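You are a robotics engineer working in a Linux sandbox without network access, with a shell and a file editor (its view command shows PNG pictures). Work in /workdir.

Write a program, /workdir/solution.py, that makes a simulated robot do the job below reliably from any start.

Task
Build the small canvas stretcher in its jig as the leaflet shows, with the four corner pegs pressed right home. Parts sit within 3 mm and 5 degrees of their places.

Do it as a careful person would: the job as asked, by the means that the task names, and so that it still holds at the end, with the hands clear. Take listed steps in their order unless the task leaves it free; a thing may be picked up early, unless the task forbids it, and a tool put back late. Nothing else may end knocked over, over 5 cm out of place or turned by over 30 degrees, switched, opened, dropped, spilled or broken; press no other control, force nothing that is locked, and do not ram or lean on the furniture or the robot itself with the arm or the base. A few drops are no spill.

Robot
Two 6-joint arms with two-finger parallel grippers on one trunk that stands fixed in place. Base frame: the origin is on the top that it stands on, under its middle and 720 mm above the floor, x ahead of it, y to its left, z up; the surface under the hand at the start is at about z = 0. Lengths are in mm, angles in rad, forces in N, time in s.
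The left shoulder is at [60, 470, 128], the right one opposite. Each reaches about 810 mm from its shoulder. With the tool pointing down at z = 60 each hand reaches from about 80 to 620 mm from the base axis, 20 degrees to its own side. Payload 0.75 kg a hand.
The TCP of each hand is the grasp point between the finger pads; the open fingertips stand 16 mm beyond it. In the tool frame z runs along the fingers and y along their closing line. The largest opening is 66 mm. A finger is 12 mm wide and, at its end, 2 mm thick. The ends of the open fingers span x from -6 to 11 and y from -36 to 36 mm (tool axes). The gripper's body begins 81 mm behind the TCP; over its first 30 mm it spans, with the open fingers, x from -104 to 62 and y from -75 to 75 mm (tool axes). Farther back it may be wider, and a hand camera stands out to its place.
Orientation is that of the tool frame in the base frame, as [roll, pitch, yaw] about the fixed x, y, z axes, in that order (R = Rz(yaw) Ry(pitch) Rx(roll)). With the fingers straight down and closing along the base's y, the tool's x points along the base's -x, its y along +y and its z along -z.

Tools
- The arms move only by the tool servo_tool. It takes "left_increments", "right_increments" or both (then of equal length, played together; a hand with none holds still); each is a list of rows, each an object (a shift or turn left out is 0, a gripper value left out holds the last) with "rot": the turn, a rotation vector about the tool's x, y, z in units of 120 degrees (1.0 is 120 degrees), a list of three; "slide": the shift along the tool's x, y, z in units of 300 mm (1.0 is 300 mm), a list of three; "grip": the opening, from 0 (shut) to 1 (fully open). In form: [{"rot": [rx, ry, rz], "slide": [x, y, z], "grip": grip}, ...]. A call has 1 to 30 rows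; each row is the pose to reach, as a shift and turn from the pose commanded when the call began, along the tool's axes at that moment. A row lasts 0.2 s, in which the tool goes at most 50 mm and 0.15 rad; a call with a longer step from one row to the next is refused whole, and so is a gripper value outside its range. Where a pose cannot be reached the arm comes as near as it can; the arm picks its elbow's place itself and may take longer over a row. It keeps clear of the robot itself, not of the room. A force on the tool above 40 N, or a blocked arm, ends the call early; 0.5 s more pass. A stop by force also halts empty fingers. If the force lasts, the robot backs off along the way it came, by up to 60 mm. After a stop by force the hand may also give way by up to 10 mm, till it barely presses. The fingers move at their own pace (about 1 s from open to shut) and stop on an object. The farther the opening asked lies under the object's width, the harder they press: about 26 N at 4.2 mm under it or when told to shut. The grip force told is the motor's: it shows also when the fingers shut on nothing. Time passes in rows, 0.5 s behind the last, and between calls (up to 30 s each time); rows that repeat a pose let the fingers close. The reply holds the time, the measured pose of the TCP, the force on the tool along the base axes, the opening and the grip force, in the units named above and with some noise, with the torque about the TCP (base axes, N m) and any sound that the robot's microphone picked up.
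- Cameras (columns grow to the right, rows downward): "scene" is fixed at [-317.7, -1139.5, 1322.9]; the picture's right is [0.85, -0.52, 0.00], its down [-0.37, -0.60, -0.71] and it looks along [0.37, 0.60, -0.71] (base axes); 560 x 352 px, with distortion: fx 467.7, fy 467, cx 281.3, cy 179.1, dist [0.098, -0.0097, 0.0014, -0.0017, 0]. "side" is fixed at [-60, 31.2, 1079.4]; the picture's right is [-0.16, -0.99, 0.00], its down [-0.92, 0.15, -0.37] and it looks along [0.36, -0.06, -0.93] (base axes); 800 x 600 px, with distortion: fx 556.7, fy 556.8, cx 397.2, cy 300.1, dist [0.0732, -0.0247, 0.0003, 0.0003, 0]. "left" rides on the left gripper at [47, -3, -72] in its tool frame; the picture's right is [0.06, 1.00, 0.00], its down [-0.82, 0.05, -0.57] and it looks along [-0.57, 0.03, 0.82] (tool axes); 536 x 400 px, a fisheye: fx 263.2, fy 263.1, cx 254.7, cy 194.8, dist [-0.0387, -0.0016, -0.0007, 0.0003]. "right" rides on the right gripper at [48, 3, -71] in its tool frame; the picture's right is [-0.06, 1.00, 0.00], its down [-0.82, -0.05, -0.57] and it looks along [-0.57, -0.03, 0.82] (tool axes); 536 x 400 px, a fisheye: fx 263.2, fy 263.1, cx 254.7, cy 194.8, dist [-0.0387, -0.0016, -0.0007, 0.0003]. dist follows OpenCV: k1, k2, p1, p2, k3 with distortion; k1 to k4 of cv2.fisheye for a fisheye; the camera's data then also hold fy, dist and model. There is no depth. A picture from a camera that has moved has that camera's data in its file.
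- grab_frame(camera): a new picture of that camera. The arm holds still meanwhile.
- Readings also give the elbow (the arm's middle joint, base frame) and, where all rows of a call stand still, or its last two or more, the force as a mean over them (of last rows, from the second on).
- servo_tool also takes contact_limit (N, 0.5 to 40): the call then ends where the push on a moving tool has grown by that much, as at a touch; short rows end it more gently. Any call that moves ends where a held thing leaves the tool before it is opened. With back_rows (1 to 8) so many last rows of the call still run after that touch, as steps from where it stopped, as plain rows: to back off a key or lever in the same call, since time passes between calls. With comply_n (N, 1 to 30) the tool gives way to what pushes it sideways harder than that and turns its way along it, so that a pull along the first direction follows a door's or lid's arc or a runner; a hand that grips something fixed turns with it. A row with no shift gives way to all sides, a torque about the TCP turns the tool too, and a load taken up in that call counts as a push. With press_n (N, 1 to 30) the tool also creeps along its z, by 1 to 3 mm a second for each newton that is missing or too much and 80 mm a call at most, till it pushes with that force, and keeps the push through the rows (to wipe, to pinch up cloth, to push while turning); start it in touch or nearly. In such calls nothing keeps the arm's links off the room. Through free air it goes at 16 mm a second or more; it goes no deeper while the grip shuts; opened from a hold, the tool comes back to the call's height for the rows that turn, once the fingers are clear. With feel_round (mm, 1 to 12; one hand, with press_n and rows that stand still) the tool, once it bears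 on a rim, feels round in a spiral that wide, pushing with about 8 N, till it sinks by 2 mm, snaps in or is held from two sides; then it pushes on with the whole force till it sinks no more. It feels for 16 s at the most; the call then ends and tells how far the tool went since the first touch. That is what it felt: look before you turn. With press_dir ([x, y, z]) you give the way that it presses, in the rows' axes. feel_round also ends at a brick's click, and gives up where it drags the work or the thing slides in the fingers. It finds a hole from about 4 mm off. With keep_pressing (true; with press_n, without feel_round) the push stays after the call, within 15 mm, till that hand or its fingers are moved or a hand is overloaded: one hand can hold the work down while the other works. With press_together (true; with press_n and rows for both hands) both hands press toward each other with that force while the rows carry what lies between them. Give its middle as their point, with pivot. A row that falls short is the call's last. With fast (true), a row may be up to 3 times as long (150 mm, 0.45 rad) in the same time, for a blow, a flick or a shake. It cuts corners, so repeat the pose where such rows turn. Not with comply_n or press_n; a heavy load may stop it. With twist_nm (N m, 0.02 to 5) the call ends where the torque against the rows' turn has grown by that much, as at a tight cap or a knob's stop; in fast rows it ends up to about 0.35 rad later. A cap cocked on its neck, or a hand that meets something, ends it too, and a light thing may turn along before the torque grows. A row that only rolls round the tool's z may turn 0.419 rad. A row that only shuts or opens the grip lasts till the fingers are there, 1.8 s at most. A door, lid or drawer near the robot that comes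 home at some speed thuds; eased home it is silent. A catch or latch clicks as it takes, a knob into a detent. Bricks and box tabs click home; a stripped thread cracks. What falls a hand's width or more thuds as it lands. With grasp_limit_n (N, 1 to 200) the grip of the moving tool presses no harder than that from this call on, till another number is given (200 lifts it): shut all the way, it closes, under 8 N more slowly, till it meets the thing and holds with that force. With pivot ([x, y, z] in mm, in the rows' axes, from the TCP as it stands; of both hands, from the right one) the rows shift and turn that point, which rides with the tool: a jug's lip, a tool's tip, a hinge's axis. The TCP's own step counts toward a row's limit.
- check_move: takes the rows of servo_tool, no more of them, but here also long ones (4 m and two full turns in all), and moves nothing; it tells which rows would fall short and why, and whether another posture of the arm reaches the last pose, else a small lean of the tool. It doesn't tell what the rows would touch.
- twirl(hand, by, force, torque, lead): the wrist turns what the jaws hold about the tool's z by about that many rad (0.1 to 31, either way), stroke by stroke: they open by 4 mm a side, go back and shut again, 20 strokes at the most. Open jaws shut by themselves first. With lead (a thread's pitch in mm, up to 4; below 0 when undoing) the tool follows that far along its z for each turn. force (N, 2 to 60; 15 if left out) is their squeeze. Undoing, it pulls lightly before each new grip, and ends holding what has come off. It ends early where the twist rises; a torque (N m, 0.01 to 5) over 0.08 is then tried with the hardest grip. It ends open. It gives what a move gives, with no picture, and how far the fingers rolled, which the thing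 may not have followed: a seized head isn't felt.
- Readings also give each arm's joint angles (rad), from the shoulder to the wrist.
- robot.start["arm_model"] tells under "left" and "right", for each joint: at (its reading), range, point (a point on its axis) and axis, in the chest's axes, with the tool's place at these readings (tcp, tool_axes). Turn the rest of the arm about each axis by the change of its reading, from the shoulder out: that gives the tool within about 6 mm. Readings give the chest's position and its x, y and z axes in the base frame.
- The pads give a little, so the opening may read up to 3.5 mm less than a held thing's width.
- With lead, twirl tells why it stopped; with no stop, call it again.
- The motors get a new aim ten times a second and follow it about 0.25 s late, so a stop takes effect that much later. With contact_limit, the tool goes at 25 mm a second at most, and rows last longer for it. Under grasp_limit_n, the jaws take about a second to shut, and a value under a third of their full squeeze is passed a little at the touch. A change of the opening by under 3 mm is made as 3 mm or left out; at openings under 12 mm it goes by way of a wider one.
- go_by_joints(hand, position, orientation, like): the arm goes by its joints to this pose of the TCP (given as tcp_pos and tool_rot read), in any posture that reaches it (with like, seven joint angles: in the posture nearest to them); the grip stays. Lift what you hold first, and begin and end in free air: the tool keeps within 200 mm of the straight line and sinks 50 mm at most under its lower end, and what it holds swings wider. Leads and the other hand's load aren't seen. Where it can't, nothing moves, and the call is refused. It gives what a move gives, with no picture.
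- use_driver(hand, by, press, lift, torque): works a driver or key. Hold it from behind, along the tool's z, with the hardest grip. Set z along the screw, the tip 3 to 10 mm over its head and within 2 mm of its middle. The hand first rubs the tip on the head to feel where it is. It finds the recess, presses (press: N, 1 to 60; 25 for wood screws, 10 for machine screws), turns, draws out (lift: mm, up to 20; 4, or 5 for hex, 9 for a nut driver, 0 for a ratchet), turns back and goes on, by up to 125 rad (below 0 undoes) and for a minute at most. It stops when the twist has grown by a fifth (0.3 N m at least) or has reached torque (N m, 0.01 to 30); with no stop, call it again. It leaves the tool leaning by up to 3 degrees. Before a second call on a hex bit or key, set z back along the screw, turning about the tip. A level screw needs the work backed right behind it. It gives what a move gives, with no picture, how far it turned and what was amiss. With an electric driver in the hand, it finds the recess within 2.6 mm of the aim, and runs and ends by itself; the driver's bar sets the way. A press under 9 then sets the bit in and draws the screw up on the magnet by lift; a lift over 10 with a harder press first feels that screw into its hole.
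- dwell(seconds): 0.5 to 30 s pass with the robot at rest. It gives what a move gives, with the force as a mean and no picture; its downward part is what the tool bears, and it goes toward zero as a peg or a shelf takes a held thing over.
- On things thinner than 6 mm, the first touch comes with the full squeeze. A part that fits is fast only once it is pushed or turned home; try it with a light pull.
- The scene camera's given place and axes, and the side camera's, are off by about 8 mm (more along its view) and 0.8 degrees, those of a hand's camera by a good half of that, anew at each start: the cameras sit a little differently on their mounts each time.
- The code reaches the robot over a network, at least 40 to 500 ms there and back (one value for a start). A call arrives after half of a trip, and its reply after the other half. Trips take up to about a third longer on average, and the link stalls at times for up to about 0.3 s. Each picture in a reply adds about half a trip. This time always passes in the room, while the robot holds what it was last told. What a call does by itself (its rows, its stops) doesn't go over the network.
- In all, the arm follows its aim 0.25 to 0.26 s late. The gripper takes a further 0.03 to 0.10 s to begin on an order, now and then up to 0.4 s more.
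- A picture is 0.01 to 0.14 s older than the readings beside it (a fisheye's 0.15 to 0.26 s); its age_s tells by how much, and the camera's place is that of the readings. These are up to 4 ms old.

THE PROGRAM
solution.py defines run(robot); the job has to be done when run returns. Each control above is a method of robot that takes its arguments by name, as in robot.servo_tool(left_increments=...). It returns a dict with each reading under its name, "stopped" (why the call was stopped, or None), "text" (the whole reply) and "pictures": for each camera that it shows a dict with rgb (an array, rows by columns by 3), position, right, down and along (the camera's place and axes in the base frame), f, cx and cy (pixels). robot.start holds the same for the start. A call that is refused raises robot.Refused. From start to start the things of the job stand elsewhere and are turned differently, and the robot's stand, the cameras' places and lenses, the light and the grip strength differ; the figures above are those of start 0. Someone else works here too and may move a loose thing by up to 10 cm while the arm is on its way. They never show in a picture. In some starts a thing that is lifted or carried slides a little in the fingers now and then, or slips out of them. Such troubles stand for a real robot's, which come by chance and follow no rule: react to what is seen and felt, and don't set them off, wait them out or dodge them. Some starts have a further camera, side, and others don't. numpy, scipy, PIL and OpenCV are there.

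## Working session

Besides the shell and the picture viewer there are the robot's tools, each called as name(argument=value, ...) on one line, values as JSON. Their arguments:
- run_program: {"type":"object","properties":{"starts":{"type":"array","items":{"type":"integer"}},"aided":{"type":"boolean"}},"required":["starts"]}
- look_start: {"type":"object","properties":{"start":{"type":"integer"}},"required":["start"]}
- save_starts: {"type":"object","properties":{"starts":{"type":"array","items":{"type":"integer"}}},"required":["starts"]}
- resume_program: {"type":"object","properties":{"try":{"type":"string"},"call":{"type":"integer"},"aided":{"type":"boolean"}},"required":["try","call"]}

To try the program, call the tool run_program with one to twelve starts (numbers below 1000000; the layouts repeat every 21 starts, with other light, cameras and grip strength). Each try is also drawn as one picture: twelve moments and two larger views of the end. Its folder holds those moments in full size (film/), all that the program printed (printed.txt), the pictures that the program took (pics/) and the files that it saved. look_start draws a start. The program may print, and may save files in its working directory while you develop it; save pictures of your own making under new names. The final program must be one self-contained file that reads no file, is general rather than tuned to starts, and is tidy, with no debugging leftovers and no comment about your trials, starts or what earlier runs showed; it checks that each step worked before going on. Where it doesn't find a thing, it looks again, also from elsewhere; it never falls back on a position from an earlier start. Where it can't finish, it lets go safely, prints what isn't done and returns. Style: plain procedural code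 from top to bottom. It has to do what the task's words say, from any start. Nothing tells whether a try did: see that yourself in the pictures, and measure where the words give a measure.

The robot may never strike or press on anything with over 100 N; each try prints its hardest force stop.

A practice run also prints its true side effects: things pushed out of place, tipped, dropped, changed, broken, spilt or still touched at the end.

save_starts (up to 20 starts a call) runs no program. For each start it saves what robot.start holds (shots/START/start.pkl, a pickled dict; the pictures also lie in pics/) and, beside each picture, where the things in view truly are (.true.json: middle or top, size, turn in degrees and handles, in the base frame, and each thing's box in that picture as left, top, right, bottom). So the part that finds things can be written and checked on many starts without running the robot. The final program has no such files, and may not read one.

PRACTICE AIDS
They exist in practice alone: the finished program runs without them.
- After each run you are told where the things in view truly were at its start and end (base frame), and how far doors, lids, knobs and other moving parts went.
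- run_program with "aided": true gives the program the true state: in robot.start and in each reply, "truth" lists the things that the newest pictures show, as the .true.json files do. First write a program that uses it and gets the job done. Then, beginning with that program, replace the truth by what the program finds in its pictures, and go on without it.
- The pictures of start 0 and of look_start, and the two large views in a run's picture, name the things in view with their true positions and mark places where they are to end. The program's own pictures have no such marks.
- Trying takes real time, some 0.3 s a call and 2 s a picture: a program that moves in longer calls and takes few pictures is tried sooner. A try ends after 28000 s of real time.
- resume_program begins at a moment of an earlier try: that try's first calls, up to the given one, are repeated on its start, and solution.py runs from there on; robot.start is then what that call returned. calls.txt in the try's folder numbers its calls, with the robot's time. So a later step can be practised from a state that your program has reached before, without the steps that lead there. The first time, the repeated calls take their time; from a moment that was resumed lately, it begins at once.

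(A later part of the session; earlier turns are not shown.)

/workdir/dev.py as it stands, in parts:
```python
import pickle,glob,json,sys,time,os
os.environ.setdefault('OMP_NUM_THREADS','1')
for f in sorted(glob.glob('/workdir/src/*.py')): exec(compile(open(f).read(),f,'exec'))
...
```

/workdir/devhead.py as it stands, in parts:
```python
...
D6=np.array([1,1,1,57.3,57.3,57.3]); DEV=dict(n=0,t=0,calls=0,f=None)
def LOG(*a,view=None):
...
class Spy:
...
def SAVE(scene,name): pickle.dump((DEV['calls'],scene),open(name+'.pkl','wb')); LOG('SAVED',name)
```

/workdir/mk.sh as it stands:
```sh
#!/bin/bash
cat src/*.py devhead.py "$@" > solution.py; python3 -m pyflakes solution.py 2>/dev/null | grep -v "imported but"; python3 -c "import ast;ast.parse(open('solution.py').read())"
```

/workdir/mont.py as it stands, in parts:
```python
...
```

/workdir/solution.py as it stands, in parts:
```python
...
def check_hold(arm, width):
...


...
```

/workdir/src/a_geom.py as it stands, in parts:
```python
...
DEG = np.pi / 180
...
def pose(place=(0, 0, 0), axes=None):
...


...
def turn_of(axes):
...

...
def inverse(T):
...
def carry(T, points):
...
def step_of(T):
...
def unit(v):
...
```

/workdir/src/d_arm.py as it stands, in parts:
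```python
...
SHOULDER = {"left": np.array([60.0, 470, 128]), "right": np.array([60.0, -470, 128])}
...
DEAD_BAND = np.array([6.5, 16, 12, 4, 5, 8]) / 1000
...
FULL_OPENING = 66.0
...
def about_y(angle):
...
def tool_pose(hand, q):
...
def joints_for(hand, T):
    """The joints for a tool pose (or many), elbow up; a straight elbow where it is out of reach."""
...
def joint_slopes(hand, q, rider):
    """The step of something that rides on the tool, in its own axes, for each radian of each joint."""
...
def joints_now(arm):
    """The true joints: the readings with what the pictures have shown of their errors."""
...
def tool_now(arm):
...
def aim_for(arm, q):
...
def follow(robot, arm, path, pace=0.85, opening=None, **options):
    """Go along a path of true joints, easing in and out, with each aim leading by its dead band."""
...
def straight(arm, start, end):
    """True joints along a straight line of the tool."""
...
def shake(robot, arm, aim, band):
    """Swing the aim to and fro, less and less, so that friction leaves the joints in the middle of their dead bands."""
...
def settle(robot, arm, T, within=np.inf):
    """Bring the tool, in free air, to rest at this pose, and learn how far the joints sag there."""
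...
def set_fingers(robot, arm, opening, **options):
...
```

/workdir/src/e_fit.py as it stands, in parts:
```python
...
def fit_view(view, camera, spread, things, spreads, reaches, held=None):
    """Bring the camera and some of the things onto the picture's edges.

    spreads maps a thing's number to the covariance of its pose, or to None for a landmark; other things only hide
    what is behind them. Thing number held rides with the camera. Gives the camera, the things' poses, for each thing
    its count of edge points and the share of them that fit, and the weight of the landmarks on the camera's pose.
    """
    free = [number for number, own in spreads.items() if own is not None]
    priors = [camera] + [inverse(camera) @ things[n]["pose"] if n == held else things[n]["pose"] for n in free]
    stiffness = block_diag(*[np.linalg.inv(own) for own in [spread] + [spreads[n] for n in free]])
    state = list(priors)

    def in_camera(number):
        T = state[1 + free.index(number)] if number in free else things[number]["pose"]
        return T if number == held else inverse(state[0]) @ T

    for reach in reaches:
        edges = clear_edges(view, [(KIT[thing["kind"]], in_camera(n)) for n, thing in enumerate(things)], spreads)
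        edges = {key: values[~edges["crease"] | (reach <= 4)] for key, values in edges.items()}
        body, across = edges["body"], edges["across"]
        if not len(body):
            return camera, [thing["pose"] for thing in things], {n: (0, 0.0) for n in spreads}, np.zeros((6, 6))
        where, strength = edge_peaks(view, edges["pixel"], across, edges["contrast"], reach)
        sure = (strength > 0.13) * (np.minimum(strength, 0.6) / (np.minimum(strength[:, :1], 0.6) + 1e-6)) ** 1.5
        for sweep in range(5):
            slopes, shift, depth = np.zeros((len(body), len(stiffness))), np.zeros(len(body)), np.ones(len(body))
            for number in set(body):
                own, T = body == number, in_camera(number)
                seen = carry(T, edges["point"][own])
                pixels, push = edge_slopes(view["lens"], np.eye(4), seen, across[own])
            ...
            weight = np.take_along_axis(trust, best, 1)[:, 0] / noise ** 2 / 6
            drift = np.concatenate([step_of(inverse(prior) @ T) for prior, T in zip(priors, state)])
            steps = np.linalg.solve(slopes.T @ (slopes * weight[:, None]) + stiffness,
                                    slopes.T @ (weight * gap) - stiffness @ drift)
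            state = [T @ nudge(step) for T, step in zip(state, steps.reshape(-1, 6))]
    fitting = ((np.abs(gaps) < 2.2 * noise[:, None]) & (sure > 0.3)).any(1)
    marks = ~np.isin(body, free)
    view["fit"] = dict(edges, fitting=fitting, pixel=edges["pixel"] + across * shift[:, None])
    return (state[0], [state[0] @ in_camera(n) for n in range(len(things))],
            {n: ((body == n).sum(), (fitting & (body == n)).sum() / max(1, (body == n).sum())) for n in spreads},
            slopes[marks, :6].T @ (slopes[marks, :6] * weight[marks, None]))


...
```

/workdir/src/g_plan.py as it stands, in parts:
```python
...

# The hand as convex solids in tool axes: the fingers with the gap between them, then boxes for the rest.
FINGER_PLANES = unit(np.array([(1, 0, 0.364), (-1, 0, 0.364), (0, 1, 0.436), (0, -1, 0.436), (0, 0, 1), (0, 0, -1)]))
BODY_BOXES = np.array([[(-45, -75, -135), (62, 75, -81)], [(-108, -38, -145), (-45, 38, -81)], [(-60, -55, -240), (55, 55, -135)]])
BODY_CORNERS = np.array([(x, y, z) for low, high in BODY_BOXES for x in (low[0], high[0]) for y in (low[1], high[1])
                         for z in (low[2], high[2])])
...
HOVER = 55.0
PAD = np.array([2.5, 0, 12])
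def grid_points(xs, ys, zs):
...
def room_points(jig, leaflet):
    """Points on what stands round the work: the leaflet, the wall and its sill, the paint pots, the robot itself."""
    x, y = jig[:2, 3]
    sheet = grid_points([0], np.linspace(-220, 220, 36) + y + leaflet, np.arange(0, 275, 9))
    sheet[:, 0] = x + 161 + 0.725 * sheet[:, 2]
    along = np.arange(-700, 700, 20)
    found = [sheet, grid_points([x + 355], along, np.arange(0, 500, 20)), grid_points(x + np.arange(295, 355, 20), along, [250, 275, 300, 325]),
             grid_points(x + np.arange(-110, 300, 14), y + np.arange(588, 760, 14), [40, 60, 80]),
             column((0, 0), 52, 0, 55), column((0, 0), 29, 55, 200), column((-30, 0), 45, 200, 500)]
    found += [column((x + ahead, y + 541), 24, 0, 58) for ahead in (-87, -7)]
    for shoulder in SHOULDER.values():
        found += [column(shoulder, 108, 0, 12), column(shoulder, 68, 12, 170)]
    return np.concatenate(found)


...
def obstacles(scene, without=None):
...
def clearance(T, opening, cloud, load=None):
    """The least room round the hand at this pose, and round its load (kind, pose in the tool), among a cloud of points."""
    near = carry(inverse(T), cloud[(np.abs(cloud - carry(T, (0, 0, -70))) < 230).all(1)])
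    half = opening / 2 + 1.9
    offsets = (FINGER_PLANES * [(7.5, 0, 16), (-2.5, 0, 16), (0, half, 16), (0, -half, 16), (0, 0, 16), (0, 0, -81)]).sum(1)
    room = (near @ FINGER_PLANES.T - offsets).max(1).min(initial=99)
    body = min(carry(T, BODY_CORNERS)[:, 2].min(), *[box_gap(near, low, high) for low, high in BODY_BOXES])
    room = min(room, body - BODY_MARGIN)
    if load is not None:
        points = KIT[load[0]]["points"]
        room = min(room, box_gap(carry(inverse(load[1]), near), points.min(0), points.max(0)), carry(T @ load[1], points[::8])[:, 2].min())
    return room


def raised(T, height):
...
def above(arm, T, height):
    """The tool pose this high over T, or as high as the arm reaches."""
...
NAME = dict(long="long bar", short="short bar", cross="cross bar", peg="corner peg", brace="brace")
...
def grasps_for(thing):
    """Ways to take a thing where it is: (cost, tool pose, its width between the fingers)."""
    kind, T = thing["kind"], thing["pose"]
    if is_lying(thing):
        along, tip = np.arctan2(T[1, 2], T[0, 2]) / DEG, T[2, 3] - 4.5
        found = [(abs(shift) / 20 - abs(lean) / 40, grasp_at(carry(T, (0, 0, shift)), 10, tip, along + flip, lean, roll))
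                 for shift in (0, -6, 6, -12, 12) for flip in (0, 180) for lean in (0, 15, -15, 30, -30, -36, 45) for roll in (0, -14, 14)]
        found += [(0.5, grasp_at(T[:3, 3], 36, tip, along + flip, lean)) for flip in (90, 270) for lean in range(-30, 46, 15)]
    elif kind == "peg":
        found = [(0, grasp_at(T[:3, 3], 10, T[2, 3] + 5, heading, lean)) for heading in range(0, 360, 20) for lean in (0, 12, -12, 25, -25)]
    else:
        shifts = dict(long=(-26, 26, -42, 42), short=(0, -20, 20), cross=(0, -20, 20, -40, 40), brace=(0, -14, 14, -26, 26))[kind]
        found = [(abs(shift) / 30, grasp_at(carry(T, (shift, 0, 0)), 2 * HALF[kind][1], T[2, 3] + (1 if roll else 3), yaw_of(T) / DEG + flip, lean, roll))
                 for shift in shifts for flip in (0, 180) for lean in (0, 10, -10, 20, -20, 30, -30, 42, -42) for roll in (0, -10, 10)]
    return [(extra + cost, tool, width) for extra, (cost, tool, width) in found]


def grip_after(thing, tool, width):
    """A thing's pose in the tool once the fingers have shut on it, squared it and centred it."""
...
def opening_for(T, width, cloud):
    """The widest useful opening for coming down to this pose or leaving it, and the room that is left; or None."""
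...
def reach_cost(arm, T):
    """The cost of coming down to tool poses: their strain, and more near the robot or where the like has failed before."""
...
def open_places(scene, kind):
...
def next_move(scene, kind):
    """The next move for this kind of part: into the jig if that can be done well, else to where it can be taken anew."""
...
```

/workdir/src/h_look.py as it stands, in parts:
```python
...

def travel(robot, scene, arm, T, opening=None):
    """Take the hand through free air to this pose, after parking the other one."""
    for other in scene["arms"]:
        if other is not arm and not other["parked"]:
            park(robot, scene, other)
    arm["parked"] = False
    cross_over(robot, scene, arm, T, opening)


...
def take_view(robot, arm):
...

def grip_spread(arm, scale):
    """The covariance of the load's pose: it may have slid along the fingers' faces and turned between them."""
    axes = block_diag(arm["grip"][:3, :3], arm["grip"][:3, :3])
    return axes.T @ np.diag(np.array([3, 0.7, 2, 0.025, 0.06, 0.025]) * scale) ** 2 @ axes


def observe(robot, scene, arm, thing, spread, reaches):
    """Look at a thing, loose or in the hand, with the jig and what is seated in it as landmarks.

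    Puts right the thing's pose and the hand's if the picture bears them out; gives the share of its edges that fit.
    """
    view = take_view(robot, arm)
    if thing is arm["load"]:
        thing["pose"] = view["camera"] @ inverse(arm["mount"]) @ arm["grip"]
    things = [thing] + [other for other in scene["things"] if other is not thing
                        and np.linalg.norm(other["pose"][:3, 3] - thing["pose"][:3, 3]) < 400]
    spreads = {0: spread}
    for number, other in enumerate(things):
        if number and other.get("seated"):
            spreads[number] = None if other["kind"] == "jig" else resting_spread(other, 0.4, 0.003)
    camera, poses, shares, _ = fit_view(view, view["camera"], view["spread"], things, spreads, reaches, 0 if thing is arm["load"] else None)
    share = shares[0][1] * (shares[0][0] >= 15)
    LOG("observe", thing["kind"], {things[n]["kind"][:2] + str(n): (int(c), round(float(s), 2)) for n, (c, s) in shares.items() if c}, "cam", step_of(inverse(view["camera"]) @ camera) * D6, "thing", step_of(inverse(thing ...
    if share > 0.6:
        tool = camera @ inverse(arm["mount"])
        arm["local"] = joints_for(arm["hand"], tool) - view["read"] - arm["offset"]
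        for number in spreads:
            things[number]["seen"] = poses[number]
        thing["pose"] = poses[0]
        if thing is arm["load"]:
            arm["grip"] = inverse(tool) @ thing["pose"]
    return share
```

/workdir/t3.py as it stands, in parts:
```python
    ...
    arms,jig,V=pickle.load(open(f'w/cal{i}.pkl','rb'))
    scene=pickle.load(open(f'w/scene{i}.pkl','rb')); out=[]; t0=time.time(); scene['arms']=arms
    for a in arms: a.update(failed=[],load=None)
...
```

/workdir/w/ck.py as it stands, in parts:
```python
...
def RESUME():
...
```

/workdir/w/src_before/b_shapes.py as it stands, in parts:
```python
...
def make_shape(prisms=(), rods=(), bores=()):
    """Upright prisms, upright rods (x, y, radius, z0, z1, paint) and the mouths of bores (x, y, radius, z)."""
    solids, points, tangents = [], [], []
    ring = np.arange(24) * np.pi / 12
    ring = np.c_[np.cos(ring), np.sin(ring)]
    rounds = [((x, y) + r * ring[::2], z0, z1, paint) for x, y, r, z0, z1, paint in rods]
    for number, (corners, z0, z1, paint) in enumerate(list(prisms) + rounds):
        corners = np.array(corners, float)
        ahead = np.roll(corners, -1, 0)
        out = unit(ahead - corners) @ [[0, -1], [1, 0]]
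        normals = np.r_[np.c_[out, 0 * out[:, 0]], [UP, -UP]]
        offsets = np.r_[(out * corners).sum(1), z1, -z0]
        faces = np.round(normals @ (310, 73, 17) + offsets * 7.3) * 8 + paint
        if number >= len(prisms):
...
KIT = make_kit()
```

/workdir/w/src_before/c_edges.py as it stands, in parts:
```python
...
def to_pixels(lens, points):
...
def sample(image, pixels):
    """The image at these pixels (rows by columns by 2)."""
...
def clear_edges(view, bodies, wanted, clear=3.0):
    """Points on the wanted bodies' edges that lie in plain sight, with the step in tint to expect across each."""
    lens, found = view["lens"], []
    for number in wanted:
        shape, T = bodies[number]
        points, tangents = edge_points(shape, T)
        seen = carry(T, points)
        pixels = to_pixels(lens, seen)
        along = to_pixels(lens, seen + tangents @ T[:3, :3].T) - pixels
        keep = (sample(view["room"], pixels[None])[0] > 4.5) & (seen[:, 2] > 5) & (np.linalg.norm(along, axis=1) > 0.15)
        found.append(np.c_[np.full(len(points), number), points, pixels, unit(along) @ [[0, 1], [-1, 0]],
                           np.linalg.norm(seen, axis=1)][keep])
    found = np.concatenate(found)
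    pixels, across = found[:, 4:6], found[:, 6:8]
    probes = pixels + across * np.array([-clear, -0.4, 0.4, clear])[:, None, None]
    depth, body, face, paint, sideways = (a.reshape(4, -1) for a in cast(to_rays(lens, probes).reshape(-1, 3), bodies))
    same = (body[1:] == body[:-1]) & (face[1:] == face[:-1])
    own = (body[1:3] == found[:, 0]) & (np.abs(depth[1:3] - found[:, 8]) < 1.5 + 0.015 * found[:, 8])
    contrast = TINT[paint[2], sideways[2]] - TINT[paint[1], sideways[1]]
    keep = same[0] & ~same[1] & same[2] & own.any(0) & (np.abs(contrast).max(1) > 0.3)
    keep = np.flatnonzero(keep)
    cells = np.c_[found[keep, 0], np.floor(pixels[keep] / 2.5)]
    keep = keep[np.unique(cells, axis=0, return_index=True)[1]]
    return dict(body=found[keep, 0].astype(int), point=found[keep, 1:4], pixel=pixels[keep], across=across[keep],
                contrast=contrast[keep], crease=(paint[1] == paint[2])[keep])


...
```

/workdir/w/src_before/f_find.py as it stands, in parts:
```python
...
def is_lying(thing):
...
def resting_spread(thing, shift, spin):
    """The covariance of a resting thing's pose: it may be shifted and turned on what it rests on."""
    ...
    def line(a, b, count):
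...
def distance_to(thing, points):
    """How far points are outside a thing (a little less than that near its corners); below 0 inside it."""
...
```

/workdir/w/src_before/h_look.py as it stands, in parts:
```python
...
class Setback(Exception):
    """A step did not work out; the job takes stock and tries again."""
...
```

run_program(starts=[4])

```text
start 4: the program ran to its end; ended at 39 s after 20 calls; force stops 0; side effects: none; picture: runs/012_start4/film.png
truly, at the start (base frame, mm): long stretcher bar middle [371.0, 215.0, 17.0], turned 1.0 degrees; short stretcher bar middle [383.0, 348.0, 17.0], turned 5.0 degrees; long stretcher bar middle [352.0, 281.0, 17.0], turned -2.0 degrees; short stretcher bar middle [328.0, -212.0, 17.0], turned 0.0 degrees; cross bar middle [367.0, 443.0, 9.0], turned 169.0 degrees; small mitred brace middle [123.0, -247.0, 6.0], turned -132.0 degrees; small mitred brace middle [211.0, -351.0, 6.0], turned 91.0 degrees; small mitred brace middle [287.0, -337.0, 6.0], turned -68.0 degrees; small mitred brace middle [368.0, -334.0, 6.0], turned 90.0 degrees; corner peg middle [397.0, -180.0, 5.0], turned -116.0 degrees; corner peg middle [427.0, -314.0, 24.0], turned -6.0 degrees; corner peg middle [423.0, -354.0, 24.0], turned -6.0 degrees; corner peg middle [354.0, -456.0, 5.0], turned -139.0 degrees; green paint pot middle [323.0, 541.0, 28.0], turned -90.0 degrees; oil bottle middle [403.0, 613.0, 37.0], turned -90.0 degrees; peg block middle [425.0, -334.0, 9.0], turned -96.0 degrees
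truly, at the end (base frame, mm): long stretcher bar middle [371.0, 215.0, 17.0], turned 1.0 degrees; short stretcher bar middle [383.0, 348.0, 17.0], turned 5.0 degrees; long stretcher bar middle [352.0, 281.0, 17.0], turned -2.0 degrees; short stretcher bar middle [328.0, -212.0, 17.0], turned 0.0 degrees; cross bar middle [367.0, 443.0, 9.0], turned 169.0 degrees; small mitred brace middle [123.0, -247.0, 6.0], turned -132.0 degrees; small mitred brace middle [211.0, -351.0, 6.0], turned 91.0 degrees; small mitred brace middle [287.0, -337.0, 6.0], turned -68.0 degrees; small mitred brace middle [368.0, -334.0, 6.0], turned 90.0 degrees; corner peg middle [397.0, -180.0, 5.0], turned -116.0 degrees; corner peg middle [427.0, -314.0, 24.0], turned -6.0 degrees; corner peg middle [423.0, -354.0, 24.0], turned -6.0 degrees; corner peg middle [354.0, -456.0, 5.0], turned -139.0 degrees; leaflet middle [600.0, -32.0, 133.0], turned -90.0 degrees; peg block middle [425.0, -334.0, 9.0], turned -96.0 degrees; green paint pot middle [323.0, 541.0, 28.0], turned -90.0 degrees
```

```bash
cd /workdir && cat > t7.py <<'E'
import dev
from dev import *
D=pickle.load(open('runs/012_start4/probe.pkl','rb')); ims=[]
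# rectify onto the plane through the tool's axis that faces the camera
for k,(rgb,lens,cam,T,op) in enumerate(D):
    ax=1 if k!=2 else 0
    u,z=np.meshgrid(np.arange(-140,140,0.5),np.arange(-280,40,0.5))
    P=np.zeros(u.shape+(3,)); P[...,ax]=u; P[...,2]=z
    m=sample((rgb/255)**0.6*255,to_pixels(lens,carry(inverse(cam)@T,P))).clip(0,255).astype(np.uint8)[...,::-1].copy()
    for v in range(-120,121,20): cv2.line(m,(2*(v+140),0),(2*(v+140),12 if v else 640),(0,0,255),1); cv2.putText(m,str(v),(2*(v+140)-12,24),0,0.35,(0,0,255))
    for v in range(-260,21,20): cv2.putText(m,str(v),(0,2*(v+280)+4),0,0.35,(0,0,255))
    for lo,hi in BODY_BOXES: cv2.rectangle(m,(int(2*(lo[ax]+140)),2*int(lo[2]+280)),(int(2*(hi[ax]+140)),2*int(hi[2]+280)),(0,255,0),1)
    print(k,carry(inverse(T),cam[:3,3])); ims.append(m)
cv2.imwrite('w/m.png',np.vstack([np.hstack(ims[:3]),np.hstack(ims[3:]+[ims[0]*0])]))
E
python3 t7.py
```

```text
0 [-348.1    35.22  -78.19]
1 [-346.44   33.43  -82.95]
2 [ 34.57 348.18 -80.52]
3 [348.13 -34.6  -84.2 ]
4 [346.6  -34.48 -80.45]
```

View /workdir/w/m.png

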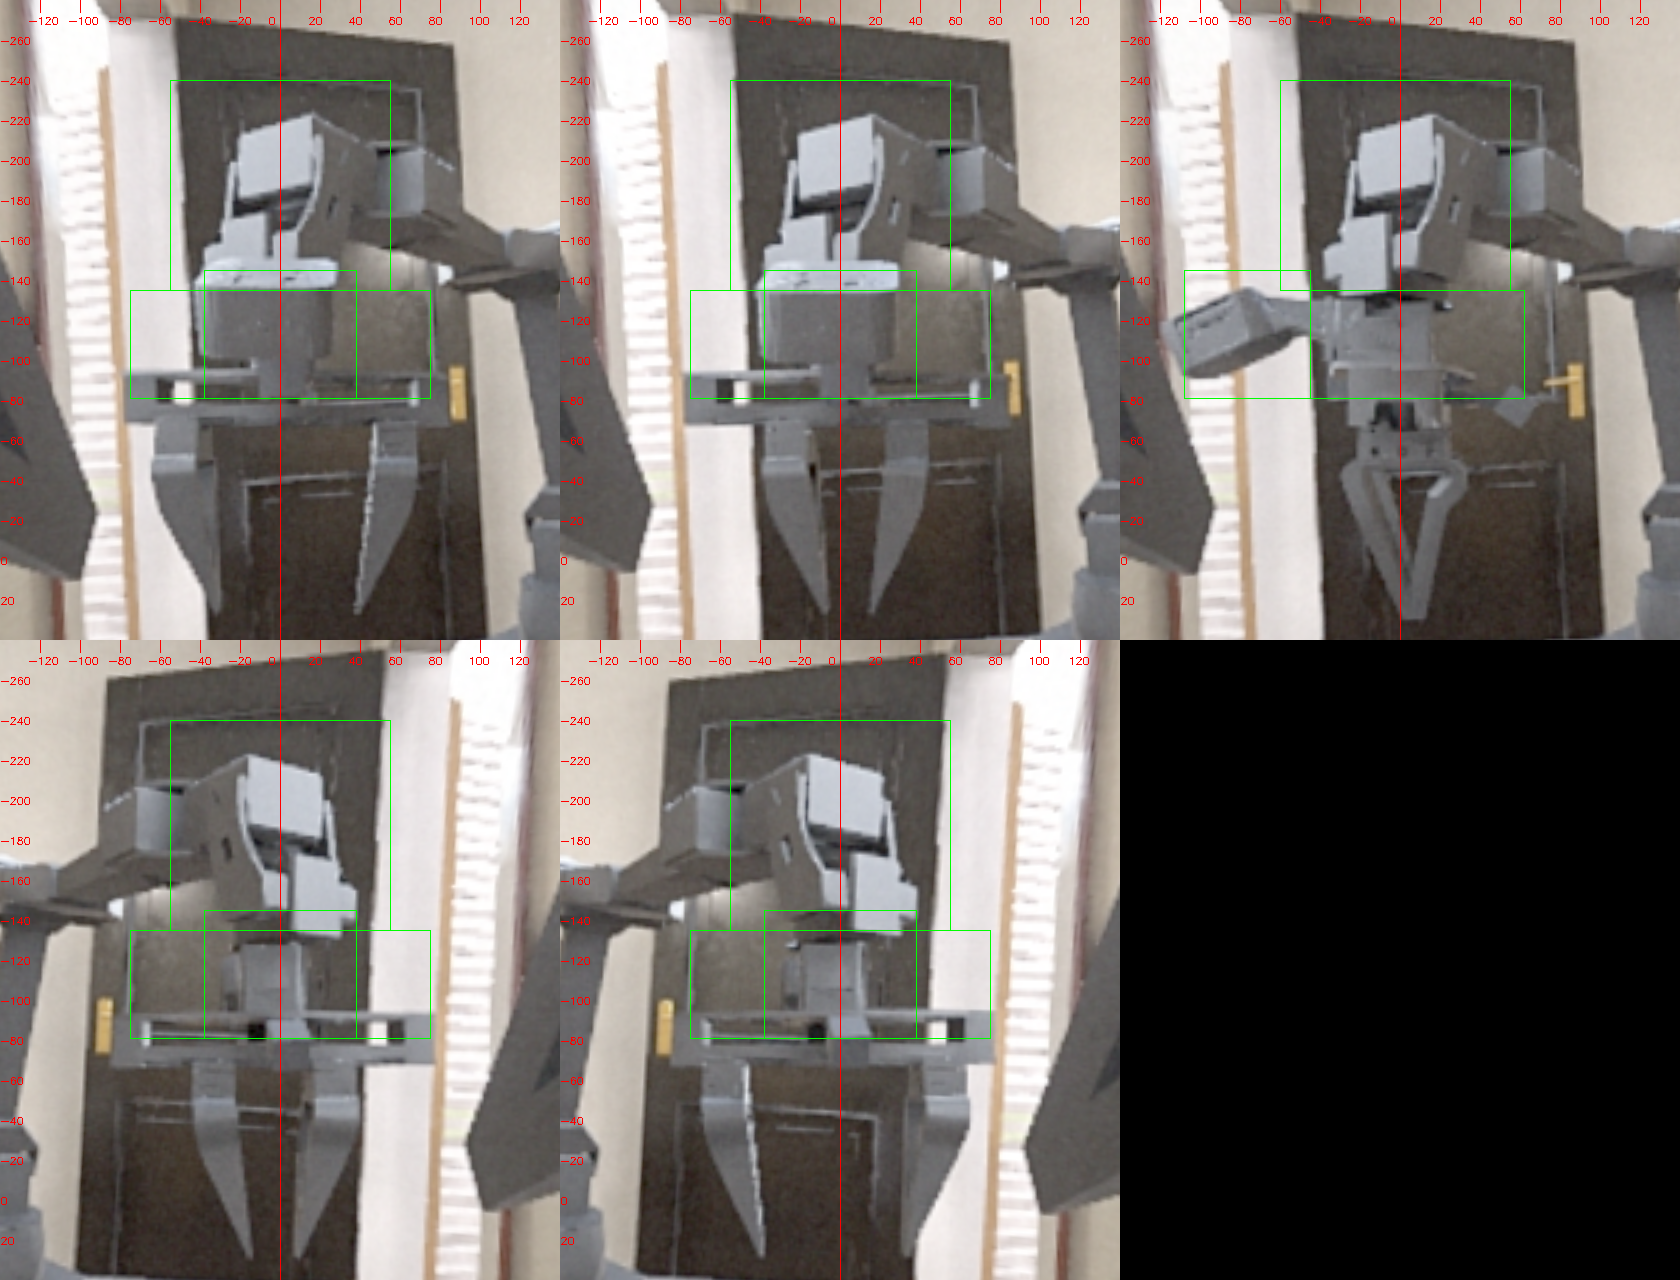

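```bash
cd /workdir && python3 - <<'E'
p='src/g_plan.py'; s=open(p).read()
a=s.index('# The hand as convex'); b=s.index('BODY_CORNERS =')
s=s[:a]+'''# The hand as convex solids in tool axes: the fingers with the gap between them; boxes for rail, wrist and both cameras.
FINGER_PLANES = unit(np.array([(1, 0, 0.364), (-1, 0, 0.364), (0, 1, 0.436), (0, -1, 0.436),
                               (1, 0, 0), (-1, 0, 0), (0, 1, 0), (0, -1, 0), (0, 0, 1), (0, 0, -1)]))
BODY_BOXES = np.array([[(-28, -75, -105), (26, 75, -81)], [(-44, -44, -235), (44, 44, -105)],
                       [(-110, -36, -146), (-40, 36, -100)], [(36, -14, -88), (60, 14, -66)]])
'''+s[b:]
s=s.replace('''    offsets = (FINGER_PLANES * [(7.5, 0, 16), (-2.5, 0, 16), (0, half, 16), (0, -half, 16), (0, 0, 16), (0, 0, -81)]).sum(1)
''','''    offsets = (FINGER_PLANES * [(7.5, 0, 16), (-2.5, 0, 16), (0, half, 16), (0, -half, 16), (32, 0, 0), (-34, 0, 0),
                                (0, half + 28, 0), (0, -half - 28, 0), (0, 0, 16), (0, 0, -81)]).sum(1)
''')
s=s.replace('''    sheet = grid_points([0], np.linspace(-220, 220, 36) + y + leaflet, np.arange(0, 275, 9))
    sheet[:, 0] = x + 161 + 0.725 * sheet[:, 2]
''','''    stand = np.r_[grid_points([0], np.linspace(-215, 215, 36), np.arange(0, 275, 9)),
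                  grid_points(np.arange(0, 190, 12), (-215, 215), np.arange(0, 275, 12))]
    stand += np.outer(stand[:, 2], (0.725, 0, 0)) + (x + 161, y + leaflet, 0)
''').replace('found = [sheet, ','found = [stand, ')
s=s.replace('for lean in (0, 15, -15, 30, -30, -36, 45) for roll in (0, -14, 14)]','for lean in (0, 15, -15, 30, -30, -40, 45) for roll in (0, -14, 14)]')
open(p,'w').write(s)
E
sed -i "s/scene\['arms'\]=arms/scene['arms']=arms; lf=scene['room'][:1116,1].mean()-jig[1,3]; scene['room']=room_points(jig,lf)/" t3.py
(python3 t3.py 0 1 3 4 6 7 > w/a.txt &  python3 t3.py 9 11 13 14 16 19 > w/b.txt; wait); cat w/a.txt w/b.txt | sed 's/[a-z][a-z] [lr] c[012].. l[012]*0*.[012]*[09] | //g'
```

```text
0 t45 pe r c2.9 l45/44>100,-129,18 | pe r c3.3 l30/60>100,150,18 | pe r c6.0 l41/50>260,230,18 | pe r c3.6 l30/60>309,-49,48 | br r c5.2 l30/30>140,190,0 | br l c1.2 l0/0
1 t36 pe r c3.2 l45/45>100,-157,18 | pe r c3.7 l30/59>100,-117,18 | pe r c3.9 l30/60>100,202,18 | pe r c4.3 l30/59>100,202,18 | br r c4.5 l42/41 | br r c6.6 l31/30>60,162,0 | br l c1.1 l0/0
3 t26 sh l c3.5 l0/0>140,0,0 | pe r c2.6 l40/50>180,240,18 | pe r c3.3 l30/59>100,200,18 | pe r c4.0 l40/49>100,-79,18 | br r c3.8 l20/20>100,160,0 | br l c1.1 l0/0
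4 t17 pe r c2.4 l40/50>180,241,18 | pe r c7.5 l32/60>234,0,48 | br r c3.8 l20/20>100,161,0 | br l c1.1 l0/0
6 t13 pe r c2.9 l45/45>180,236,18 | pe r c11.0 l20/19>540,-363,5 | pe r c6.4 l32/60>180,236,18 | br r c5.1 l0/0>312,-3,30 | br l c2.2 l0/0
7 t29 pe r c2.8 l40/50>180,240,18 | pe r c7.3 l32/60>220,-239,18 | pe r c7.5 l32/60>228,0,48 | pe r c7.4 l30/30>420,-479,5 | pe r c2.4 l40/50>220,-239,18 | br r c3.8 l20/20>100,160,0 | br l c1.1 l0/0
9 t20 pe r c2.6 l40/50>60,199,18 | pe r c2.7 l30/60>380,-240,18 | pe r c3.3 l45/45>140,239,18 | br r c4.5 l30/29>60,199,0 | br l c1.1 l0/0
11 t19 pe r c2.5 l40/50>100,-159,18 | pe r c4.0 l40/50>140,240,18 | pe r c4.2 l30/59>100,200,18 | br r c3.8 l20/19>100,160,0 | br l c1.1 l0/0
13 t31 pe r c3.6 l30/59>100,-118,18 | pe r c3.7 l30/60>100,-118,18 | pe r c5.7 l41/50>100,161,18 | pe r c6.2 l32/60>180,241,18 | br r c3.8 l20/20>100,161,0 | br l c1.1 l0/0
14 t29 pe r c2.7 l40/50>180,243,18 | pe r c3.1 l40/49>180,243,18 | pe r c3.9 l30/60>266,3,48 | pe r c4.4 l30/59>266,3,48 | br r c3.9 l20/20>100,163,0 | br l c1.1 l0/0
16 t25 pe r c2.4 l45/45>100,-157,18 | pe r c3.3 l45/44>100,-157,18 | pe r c5.9 l32/60>180,242,18 | a corner peg was not found | br r c4.4 l30/30>60,162,0 | br l c1.1 l0/0
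19 t29 lo l c2.9 l30/30 | cr l c3.7 l42/41 | pe r c2.4 l45/45>100,-176,18 | pe r c2.7 l40/49>260,143,18 | pe r c3.6 l30/60>380,143,18 | pe l c0.9 l12/12 | pe r c3.5 l30/60>540,-416,18 | br r c6.6 l42/42>300,223,0 | br l c1.6 l10/10
```

```bash
cd /workdir && python3 - <<'E'
p='src/c_edges.py'; s=open(p).read()
s=s.replace('''        found.append(np.c_[np.full(len(points), number), points, pixels, unit(along) @ [[0, 1], [-1, 0]],
                           np.linalg.norm(seen, axis=1)][keep])''','''        found.append(np.c_[np.full(len(points), number), points, pixels, unit(along) @ [[0, 1], [-1, 0]],
                           np.linalg.norm(seen, axis=1), np.abs(tangents[:, np.ptp(points, axis=0).argmax()])][keep])''')
s=s.replace('''contrast=contrast[keep], crease=(paint[1] == paint[2])[keep])''','''contrast=contrast[keep], crease=(paint[1] == paint[2])[keep], crosswise=found[keep, 9] < 0.8)''')
open(p,'w').write(s)
p='src/e_fit.py'; s=open(p).read()
s=s.replace('''    what is behind them. Thing number held rides with the camera. Gives the camera, the things' poses, for each thing
    its count of edge points and the share of them that fit, and the weight of the landmarks on the camera's pose.''','''    what is behind them. Thing number held rides with the camera. Gives the camera, the things' poses, for each thing
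    its count of edge points, the share of them that fit and that share among its crosswise edges, and last the
    weight of the landmarks on the camera's pose.''')
s=s.replace("{n: (0, 0.0) for n in spreads}","{n: (0, 0.0, 0.0) for n in spreads}")
s=s.replace('''    return (state[0], [state[0] @ in_camera(n) for n in range(len(things))],
            {n: ((body == n).sum(), (fitting & (body == n)).sum() / max(1, (body == n).sum())) for n in spreads},
''','''    shares = {n: ((body == n).sum(), fitting[body == n].sum() / max(1, (body == n).sum()),
                  np.r_[fitting[(body == n) & edges["crosswise"]], 1, 1].mean()) for n in spreads}
    return (state[0], [state[0] @ in_camera(n) for n in range(len(things))], shares,
''')
open(p,'w').write(s)
p='src/h_look.py'; s=open(p).read()
a=s.index('def grip_spread')
s=s[:a]+'''def grip_spread(arm, scale):
    """The covariance of the load's pose: it may have slid along the fingers' faces and turned between them."""
    axes = block_diag(arm["grip"][:3, :3], arm["grip"][:3, :3])
    return axes.T @ np.diag(np.array([3, 0.7, 2, 0.025, 0.06, 0.025]) * scale) ** 2 @ axes


def sureness(shares):
    """One figure for how well a thing fits a picture, lengthwise and crosswise."""
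    count, share, crosswise = shares
    return min(share, crosswise + 0.15) * (count >= 15)


def observe(scene, arm, view, thing, spread, reaches):
    """Fit a thing, loose or in the hand, with the jig and what is seated in it as landmarks.

    If the picture bears them out, puts right the thing's pose and the hand's, and gives True.
    """
    if thing is arm["load"]:
        thing["pose"] = view["camera"] @ inverse(arm["mount"]) @ arm["grip"]
    things = [thing] + [other for other in scene["things"] if other is not thing
                        and np.linalg.norm(other["pose"][:3, 3] - thing["pose"][:3, 3]) < 400]
    spreads = {0: spread}
    for number, other in enumerate(things):
        if number and other.get("seated"):
            spreads[number] = None if other["kind"] == "jig" else resting_spread(other, 0.4, 0.003)
    camera, poses, shares, _ = fit_view(view, view["camera"], view["spread"], things, spreads, reaches, 0 if thing is arm["load"] else None)
    LOG("observe", thing["kind"], " ".join("%s:%d/%.2f/%.2f" % (things[n]["kind"][:2], *s) for n, s in shares.items() if s[0] > 20 or n == 0), "cam", step_of(inverse(view["camera"]) @ camera) * D6, "thing", step_of(inverse(thing["pose"]) @ poses[0]) * D6, view=view)
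    if sureness(shares[0]) < 0.6:
        return False
    tool = camera @ inverse(arm["mount"])
    arm["local"] = joints_for(arm["hand"], tool) - view["read"] - arm["offset"]
    for number in spreads:
        things[number]["seen"] = poses[number]
    thing["pose"] = poses[0]
    if thing is arm["load"]:
        arm["grip"] = inverse(tool) @ thing["pose"]
    return True


def look_at_load(robot, scene, arm):
    """See how the load sits in the fingers, even if it has slid or swung in them, and where the hand is."""
    check_hold(arm)
    view, thing, fits = take_view(robot, arm), arm["load"], []
    tool, axis = view["camera"] @ inverse(arm["mount"]), np.eye(3)[2 if thing["kind"] == "peg" else 0]
    for swing, slide in itertools.product((0, 8, -8, 16, -16, 26, -26, 38, -38), (0, 7, -7, 16, -16)):
        grip = pose(PAD, about_y(swing * DEG)) @ pose(-PAD) @ arm["grip"] @ pose(slide * axis)
        _, poses, shares, _ = fit_view(view, view["camera"], view["spread"], [dict(thing, pose=tool @ grip)],
                                       {0: grip_spread(arm, 1)}, (8, 5, 3, 2), 0)
        fits.append((sureness(shares[0]) - abs(swing) / 400 - abs(slide) / 200, inverse(tool) @ poses[0]))
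        if fits[0][0] > 0.85:
            break
    LOG("load", len(fits), fits[0][0], max(fit[0] for fit in fits), step_of(inverse(arm["grip"]) @ max(fits, key=lambda fit: fit[0])[1]) * D6)
    arm["grip"] = max(fits, key=lambda fit: fit[0])[1]
    if not observe(scene, arm, view, thing, grip_spread(arm, 0.3), (8, 5, 3, 2)):
        raise Setback(f"the {NAME[thing['kind']]} is not seen in the fingers")


def look_at_resting(robot, scene, arm, thing, doubt):
    """Whether a thing rests within about so many millimetres of where it is thought to be; puts its pose right."""
    return observe(scene, arm, take_view(robot, arm), thing, resting_spread(thing, doubt, 0.03 * doubt if is_lying(thing) else 0.01 * doubt), (14, 10, 6, 3, 2))
'''
s=s.replace('''def travel(robot''','''def check_hold(arm):
    if not arm["width"] - 4 < arm["opening"] < arm["width"] + 2.5:
        raise Setback("the part is not in the fingers")


def travel(robot''')
open(p,'w').write(s)
E
cat > src/i_pick.py <<'E'


# ---------------------------------------------------------------- taking a part and setting it down

def go_straight(robot, arm, T, pace=0.4, opening=None):
    if not follow(robot, arm, straight(arm, tool_now(arm), T), pace, opening):
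        raise Setback(f"the {arm['hand']} arm met something")


def radius_of(arm):
    return np.linalg.norm(tool_now(arm)[:2, 3] - SHOULDER[arm["hand"]][:2])


def dip(robot, arm, depth):
    """Lower the tool by the shoulder alone: friction holds the other joints just as they are."""
    aims = np.tile(arm["aim"], (int(depth / 2) + 4, 1))
    aims[:, 1] = aim_for(arm, joints_now(arm))[1] + DEAD_BAND[1] + np.minimum(np.arange(len(aims)) * 2, depth) / radius_of(arm)
    if not play(robot, arm, aims):
        raise Setback(f"the {arm['hand']} arm met something")


def load_miss(arm, goal):
    """How far the load is from a goal: its shift and turn along the base's axes."""
    T = tool_now(arm) @ arm["grip"]
    return np.r_[T[:3, 3] - goal[:3, 3], turn_of(T[:3, :3] @ goal[:3, :3].T)]


def pick(robot, scene, move):
    thing, arm = move["thing"], move["arm"]
    relative = inverse(thing["pose"]) @ move["pick"]
    travel(robot, scene, arm, raised(move["pick"], HOVER), FULL_OPENING)
    settle(robot, arm, raised(move["pick"], HOVER))
    if not look_at_resting(robot, scene, arm, thing, 4):
        raise Setback(f"a {NAME[thing['kind']]} is not where it was")
    target = thing["pose"] @ relative
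    go_straight(robot, arm, raised(target, 24), 0.4, move["opening"])
    settle(robot, arm, raised(target, 24), 2)
    go_straight(robot, arm, target, 0.2)
    LOG("at grasp", tool_now(arm)[:3, 3] - target[:3, 3], arm["force"])
    if tool_now(arm)[2, 3] > target[2, 3] + 0.8:
        dip(robot, arm, tool_now(arm)[2, 3] - target[2, 3])
    arm["width"] = move["width"]
    set_fingers(robot, arm, 0)
    LOG("closed", tool_now(arm)[:3, 3] - target[:3, 3], arm["force"], arm["opening"])
    check_hold(arm)
    arm.update(load=thing, grip=grip_after(thing, tool_now(arm), move["width"]))
    go_straight(robot, arm, raised(target, 25), 0.15)
    go_straight(robot, arm, above(arm, target, 95))
    LOG("lifted", arm["force"], arm["opening"])
    look_at_load(robot, scene, arm)


def carry_over(robot, scene, arm, goal, entry):
    """Carry the load to high over its goal, and see that it can still be put there as it sits in the fingers."""
    travel(robot, scene, arm, above(arm, goal @ inverse(arm["grip"]), entry + 60))
    look_at_load(robot, scene, arm)
    put = goal @ inverse(arm["grip"])
    leaving = opening_for(put, arm["width"], obstacles(scene, arm["load"]))
    if not leaving or reach_cost(arm, put) == np.inf:
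        raise Setback(f"the {NAME[arm['load']['kind']]} has shifted too far in the fingers")
    return leaving[0]


def let_go(robot, arm, opening):
    """Stop pushing, open the fingers and draw the hand up clear."""
    play(robot, arm, [aim_for(arm, joints_now(arm))] * 2)
    set_fingers(robot, arm, opening)
    arm["load"] = None
    start = tool_now(arm)
    go_straight(robot, arm, raised(start, 25), 0.2)
    go_straight(robot, arm, raised(start, HOVER))


def set_down(robot, scene, arm, goal):
    """Rest the load at a stopover."""
    thing = arm["load"]
    leaving = carry_over(robot, scene, arm, goal, 10)
    for height in (25, 9):
        go_straight(robot, arm, raised(goal, height) @ inverse(arm["grip"]), 0.3)
        settle(robot, arm, raised(goal, height) @ inverse(arm["grip"]))
        look_at_load(robot, scene, arm)
    for beyond in (4, 8):
        dip(robot, arm, load_miss(arm, goal)[2] + beyond)
        LOG("set down", load_miss(arm, goal) * D6, arm["force"])
        if load_miss(arm, goal)[2] > 2.5 - beyond:
            break
    thing["pose"] = pose(load_miss(arm, goal)[:3] * (1, 1, 0)) @ goal
    let_go(robot, arm, leaving)
E
cat > src/j_seat.py <<'E'


# ---------------------------------------------------------------- seating a part

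# How high over its seat a part first meets what guides it, and how far from its middle.
ENTRY = dict(long=17.5, short=17.5, cross=18, peg=18, brace=16)
SPAN = dict(long=100, short=80, cross=80, peg=0, brace=42)


def as_seen(scene, kind, place):
    """A place in the jig, moved along with the hole or the dowels that the last picture showed there."""
    guides = [(carry(thing["pose"], (x, y, z)), carry(thing.get("seen", thing["pose"]), (x, y, z)))
              for thing in scene["things"] if thing.get("seated") and kind in ("peg", "brace")
              for x, y, z in [(b[0], b[1], b[3]) for b in KIT[thing["kind"]]["bores"] if thing["kind"] == "short" and kind == "peg"]
              + [(r[0], r[1], r[4]) for r in KIT[thing["kind"]]["rods"] if thing["kind"] != "peg" and kind == "brace"]]
    shifts = [seen - drawn for drawn, seen in guides if np.linalg.norm(drawn[:2] - place[:2, 3]) < 50]
    return pose(np.mean(shifts, 0)) @ place if shifts else place


def line_up(robot, scene, arm, place):
    """Hold the load just over its seat, so that a dip of the shoulder takes it in; gives the seat as it was seen."""
    kind = arm["load"]["kind"]
    for step in range(6):
        goal = as_seen(scene, kind, place)
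        entering = raised(goal, ENTRY[kind]) @ inverse(arm["grip"])
        mouth = pose((*goal[:2, 3], 46 if kind == "brace" else 30))
        miss = step_of(inverse(mouth) @ tool_now(arm) @ inverse(entering) @ mouth)
        slopes = joint_slopes(arm["hand"], joints_now(arm), inverse(entering) @ mouth)
        after_dip = np.eye(6) - np.outer(slopes[:, 1] / slopes[2, 1], np.eye(6)[2])
        left = after_dip @ miss
        aside = np.linalg.norm(left[[0, 1, 5]] * (1, 1, SPAN[kind]))
        LOG("line up", step, left * D6, "height", miss[2], "goal", goal[:3, 3] - place[:3, 3])
        if aside > 3.5 or np.linalg.norm(left[3:5]) > 1.3 * DEG or not 1 < miss[2] < 13:
            q = joints_for(arm["hand"], entering) - np.eye(6)[1] * (7 if miss[2] < 30 else 20) / radius_of(arm)
            go_straight(robot, arm, tool_pose(arm["hand"], q), 0.3)
            settle(robot, arm, tool_pose(arm["hand"], q))
        elif aside > (0.5 if kind in ("peg", "brace") else 1.0) and step < 5:
            trim = np.linalg.solve((after_dip @ slopes)[[0, 1, 5], 3:], -left[[0, 1, 5]])
            shake(robot, arm, arm["aim"] + np.r_[0, 0, 0, trim], DEAD_BAND * (0, 0, 0, 1, 1, 1))
        else:
            return goal
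        look_at_load(robot, scene, arm)
    raise Setback(f"the {NAME[kind]} could not be lined up")


def work_in(robot, arm, goal):
    """Dip the load into its guides, then wiggle it down to its seat."""
    kind = arm["load"]["kind"]
    dip(robot, arm, load_miss(arm, goal)[2] - ENTRY[kind] + 5)
    LOG("poke", load_miss(arm, goal) * D6, arm["force"])
    beat = np.arange(18)[:, None] * (1.1, 0, 1.1, 1.1, 1.1, 1.7) + np.pi / 2 * np.array((0, 0, 1, 0, 1, 0))
    for stroke in range(4):
        height = load_miss(arm, goal)[2]
        if height < 1.2:
            break
        aim = aim_for(arm, joints_for(arm["hand"], raised(goal, max(height - 7, -4)) @ inverse(arm["grip"])))
        aim[1] += 0.6 * DEAD_BAND[1]
        if not play(robot, arm, [*(aim + (1.2 + 0.3 * stroke) * DEAD_BAND * np.sin(beat)), aim, aim]):
            raise Setback(f"the {NAME[kind]} is stuck")
        LOG("wiggle", load_miss(arm, goal) * D6, arm["force"])


def press_home(robot, arm, goal):
    for depth in (10, 20, 30):
        dip(robot, arm, depth)
        LOG("press", depth, load_miss(arm, goal) * D6, arm["force"], DEV["last"]["text"][-200:])


def is_seated(thing, place):
    off = step_of(inverse(place) @ thing["pose"])
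    LOG("seated?", off * D6)
    return np.linalg.norm(off[:3]) < 3.5 and np.linalg.norm(off[3:5]) < (5 if thing["kind"] == "peg" else 1.8) * DEG


def seat(robot, scene, arm, place):
    thing = arm["load"]
    kind = thing["kind"]
    for _ in range(3):
        leaving = carry_over(robot, scene, arm, place, ENTRY[kind])
        goal = line_up(robot, scene, arm, place)
        work_in(robot, arm, goal)
        if kind == "peg" and load_miss(arm, goal)[2] < 14:
            press_home(robot, arm, goal)
        look_at_load(robot, scene, arm)
        if is_seated(thing, place):
            break
        go_straight(robot, arm, raised(tool_now(arm), 45), 0.2)
    else:
        raise Setback(f"the {NAME[kind]} does not go in")
    let_go(robot, arm, leaving)
    set_fingers(robot, arm, FULL_OPENING)
    if not (observe(scene, arm, take_view(robot, arm), thing, np.diag([2, 2, 2, 0.02, 0.02, 0.02]) ** 2, (8, 5, 3, 2)) and is_seated(thing, place)):
        raise Setback(f"the {NAME[kind]} did not stay in its seat")
    thing.update(pose=place, seated=True)
E
cat > x5.py <<'E'
def run(robot):
    robot=Spy(robot); scene=RESUME()
    for a in scene['arms']: a['failed']=[]
    jig=scene['things'][0]; jig['seated']=True; scene['room']=room_points(jig['pose'],scene['room'][:1116,1].mean()-jig['pose'][1,3])
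    try:
      for kind in ('peg','brace'):
        while open_places(scene,kind):
            move=next_move(scene,kind); lean=lambda T:int(np.degrees(np.arccos(-T[2,2]*.99999)))
            LOG('MOVE',kind,move['arm']['hand'],move['thing']['pose'][:3,3],move['goal'][:3,3],move['seating'],lean(move['pick']),lean(move['put']),move['cost'])
            pick(robot,scene,move); SAVE(scene,'p%d'%DEV['calls'])
            (seat if move['seating'] else set_down)(robot,scene,move['arm'],move['goal']); SAVE(scene,'s%d'%DEV['calls'])
    except Exception: LOG(traceback.format_exc())
    pickle.dump(PLAYS,open('plays.pkl','wb'))
E
cat >> devhead.py <<'E'
PLAYS=[]; _play=play
def play(robot,arm,aims,opening=None,**options):
    r=_play(robot,arm,aims,opening,**options); h=arm['hand']; PLAYS.append((DEV['calls'],h,arm['aim'].copy(),arm['read'].copy(),arm['force'].copy(),DEV['last'][h+'_wrist_torque'],arm['load'] and arm['load']['kind'])); return r
E
./mk.sh w/ck.py x5.py
```

```text
(no output)
```

resume_program(try="009_start4", call=258)

```text
start 4: the program ran to its end; ended at 512 s after 4 calls; force stops 0; side effects: none; picture: runs/013_start4/film.png
truly, at the start (base frame, mm): long stretcher bar middle [371.0, 215.0, 17.0], turned 1.0 degrees; short stretcher bar middle [383.0, 348.0, 17.0], turned 5.0 degrees; long stretcher bar middle [352.0, 281.0, 17.0], turned -2.0 degrees; short stretcher bar middle [328.0, -212.0, 17.0], turned 0.0 degrees; cross bar middle [367.0, 443.0, 9.0], turned 169.0 degrees; small mitred brace middle [123.0, -247.0, 6.0], turned -132.0 degrees; small mitred brace middle [211.0, -351.0, 6.0], turned 91.0 degrees; small mitred brace middle [287.0, -337.0, 6.0], turned -68.0 degrees; small mitred brace middle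 [368.0, -334.0, 6.0], turned 90.0 degrees; corner peg middle [397.0, -180.0, 5.0], turned -116.0 degrees; corner peg middle [427.0, -314.0, 24.0], turned -6.0 degrees; corner peg middle [423.0, -354.0, 24.0], turned -6.0 degrees; corner peg middle [354.0, -456.0, 5.0], turned -139.0 degrees; green paint pot middle [323.0, 541.0, 28.0], turned -90.0 degrees; oil bottle middle [403.0, 613.0, 37.0], turned -90.0 degrees; peg block middle [425.0, -334.0, 9.0], turned -96.0 degrees
truly, at the end (base frame, mm): long stretcher bar middle [433.0, 0.0, 29.0], turned -90.0 degrees; short stretcher bar middle [328.0, 135.0, 29.0], turned 0.0 degrees; long stretcher bar middle [223.0, 0.0, 29.0], turned -90.0 degrees; short stretcher bar middle [328.0, -135.0, 29.0], turned 0.0 degrees; cross bar middle [328.0, -1.0, 21.0], turned 180.0 degrees; small mitred brace middle [123.0, -247.0, 6.0], turned -132.0 degrees; small mitred brace middle [211.0, -351.0, 6.0], turned 91.0 degrees; small mitred brace middle [287.0, -337.0, 6.0], turned -68.0 degrees; small mitred brace middle [368.0, -334.0, 6.0], turned 90.0 degrees; corner peg middle [397.0, -180.0, 5.0], turned -116.0 degrees; corner peg middle [427.0, -314.0, 24.0], turned -6.0 degrees; corner peg middle [423.0, -354.0, 24.0], turned -6.0 degrees; corner peg middle [354.0, -456.0, 5.0], turned -139.0 degrees; peg block middle [425.0, -334.0, 9.0], turned -96.0 degrees; green paint pot middle [323.0, 541.0, 28.0], turned -90.0 degrees; orange paint pot middle [243.0, 541.0, 28.0], turned -90.0 degrees
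```

```bash
cd /workdir && cat runs/013_start4/log.txt | cut -c1-250
```

```text
258 0 MOVE peg right [ 437.77 -310.37   24.  ] [ 440.5  -132.43   30.  ] True 0 0 0.34
261 512 SAG right [ 0.4   0.25  1.68 -0.    1.22  0.05] [-0.93 17.43 12.28 -2.25 -3.72 -1.39] 1.32
262 512 observe peg pe:14/1.00/1.00 ji:84/0.96/0.98 sh:103/0.99/0.95 cam [-0.1  -0.34  0.55  0.05 -0.05 -0.2 ] thing [-1.69  0.82 -0.   -0.   -0.    0.  ] #1
262 512 Traceback (most recent call last):
  File "solution.py", line 1544, in run
    pick(robot,scene,move); SAVE(scene,'p%d'%DEV['calls'])
    ~~~~^^^^^^^^^^^^^^^^^^
  File "solution.py", line 1355, in pick
    raise Setback(f"a {NAME[thing['kind']]} is not where it was")
<run_path>.Setback: a corner peg is not where it was
```

View /workdir/runs/013_start4/v001.jpg

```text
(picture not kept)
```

```bash
cd /workdir && python3 - <<'E'
p='src/b_shapes.py'; s=open(p).read()
s=s.replace('(x, y) + r * ring[::2], z0','(x, y) + 1.004 * r * ring, z0')
open(p,'w').write(s)
p='src/c_edges.py'; s=open(p).read()
s=s.replace('< 1.5 + 0.015 * found[:, 8]','< 3 + 0.015 * found[:, 8]')
open(p,'w').write(s)
p='src/h_look.py'; s=open(p).read()
s=s.replace('(count >= 15)','(count >= 10)')
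s=s.replace('''            spreads[number] = None if other["kind"] == "jig" else resting_spread(other, 0.4, 0.003)
''','''            spreads[number] = None if other["kind"] == "jig" else resting_spread(other, 0.4, 0.003)
        elif number and distance_to(other, thing["pose"][:3, 3]) < 70:
            spreads[number] = resting_spread(other, 3, 0.03)
''')
s=s.replace('''    for number in spreads:
        things[number]["seen"] = poses[number]
    thing["pose"] = poses[0]
''','''    for number in spreads:
        if things[number].get("seated"):
            things[number]["seen"] = poses[number]
        elif sureness(shares[number]) >= 0.6:
            things[number]["pose"] = poses[number]
''')
open(p,'w').write(s)
E
./mk.sh w/ck.py x5.py
```

```text
(no output)
```

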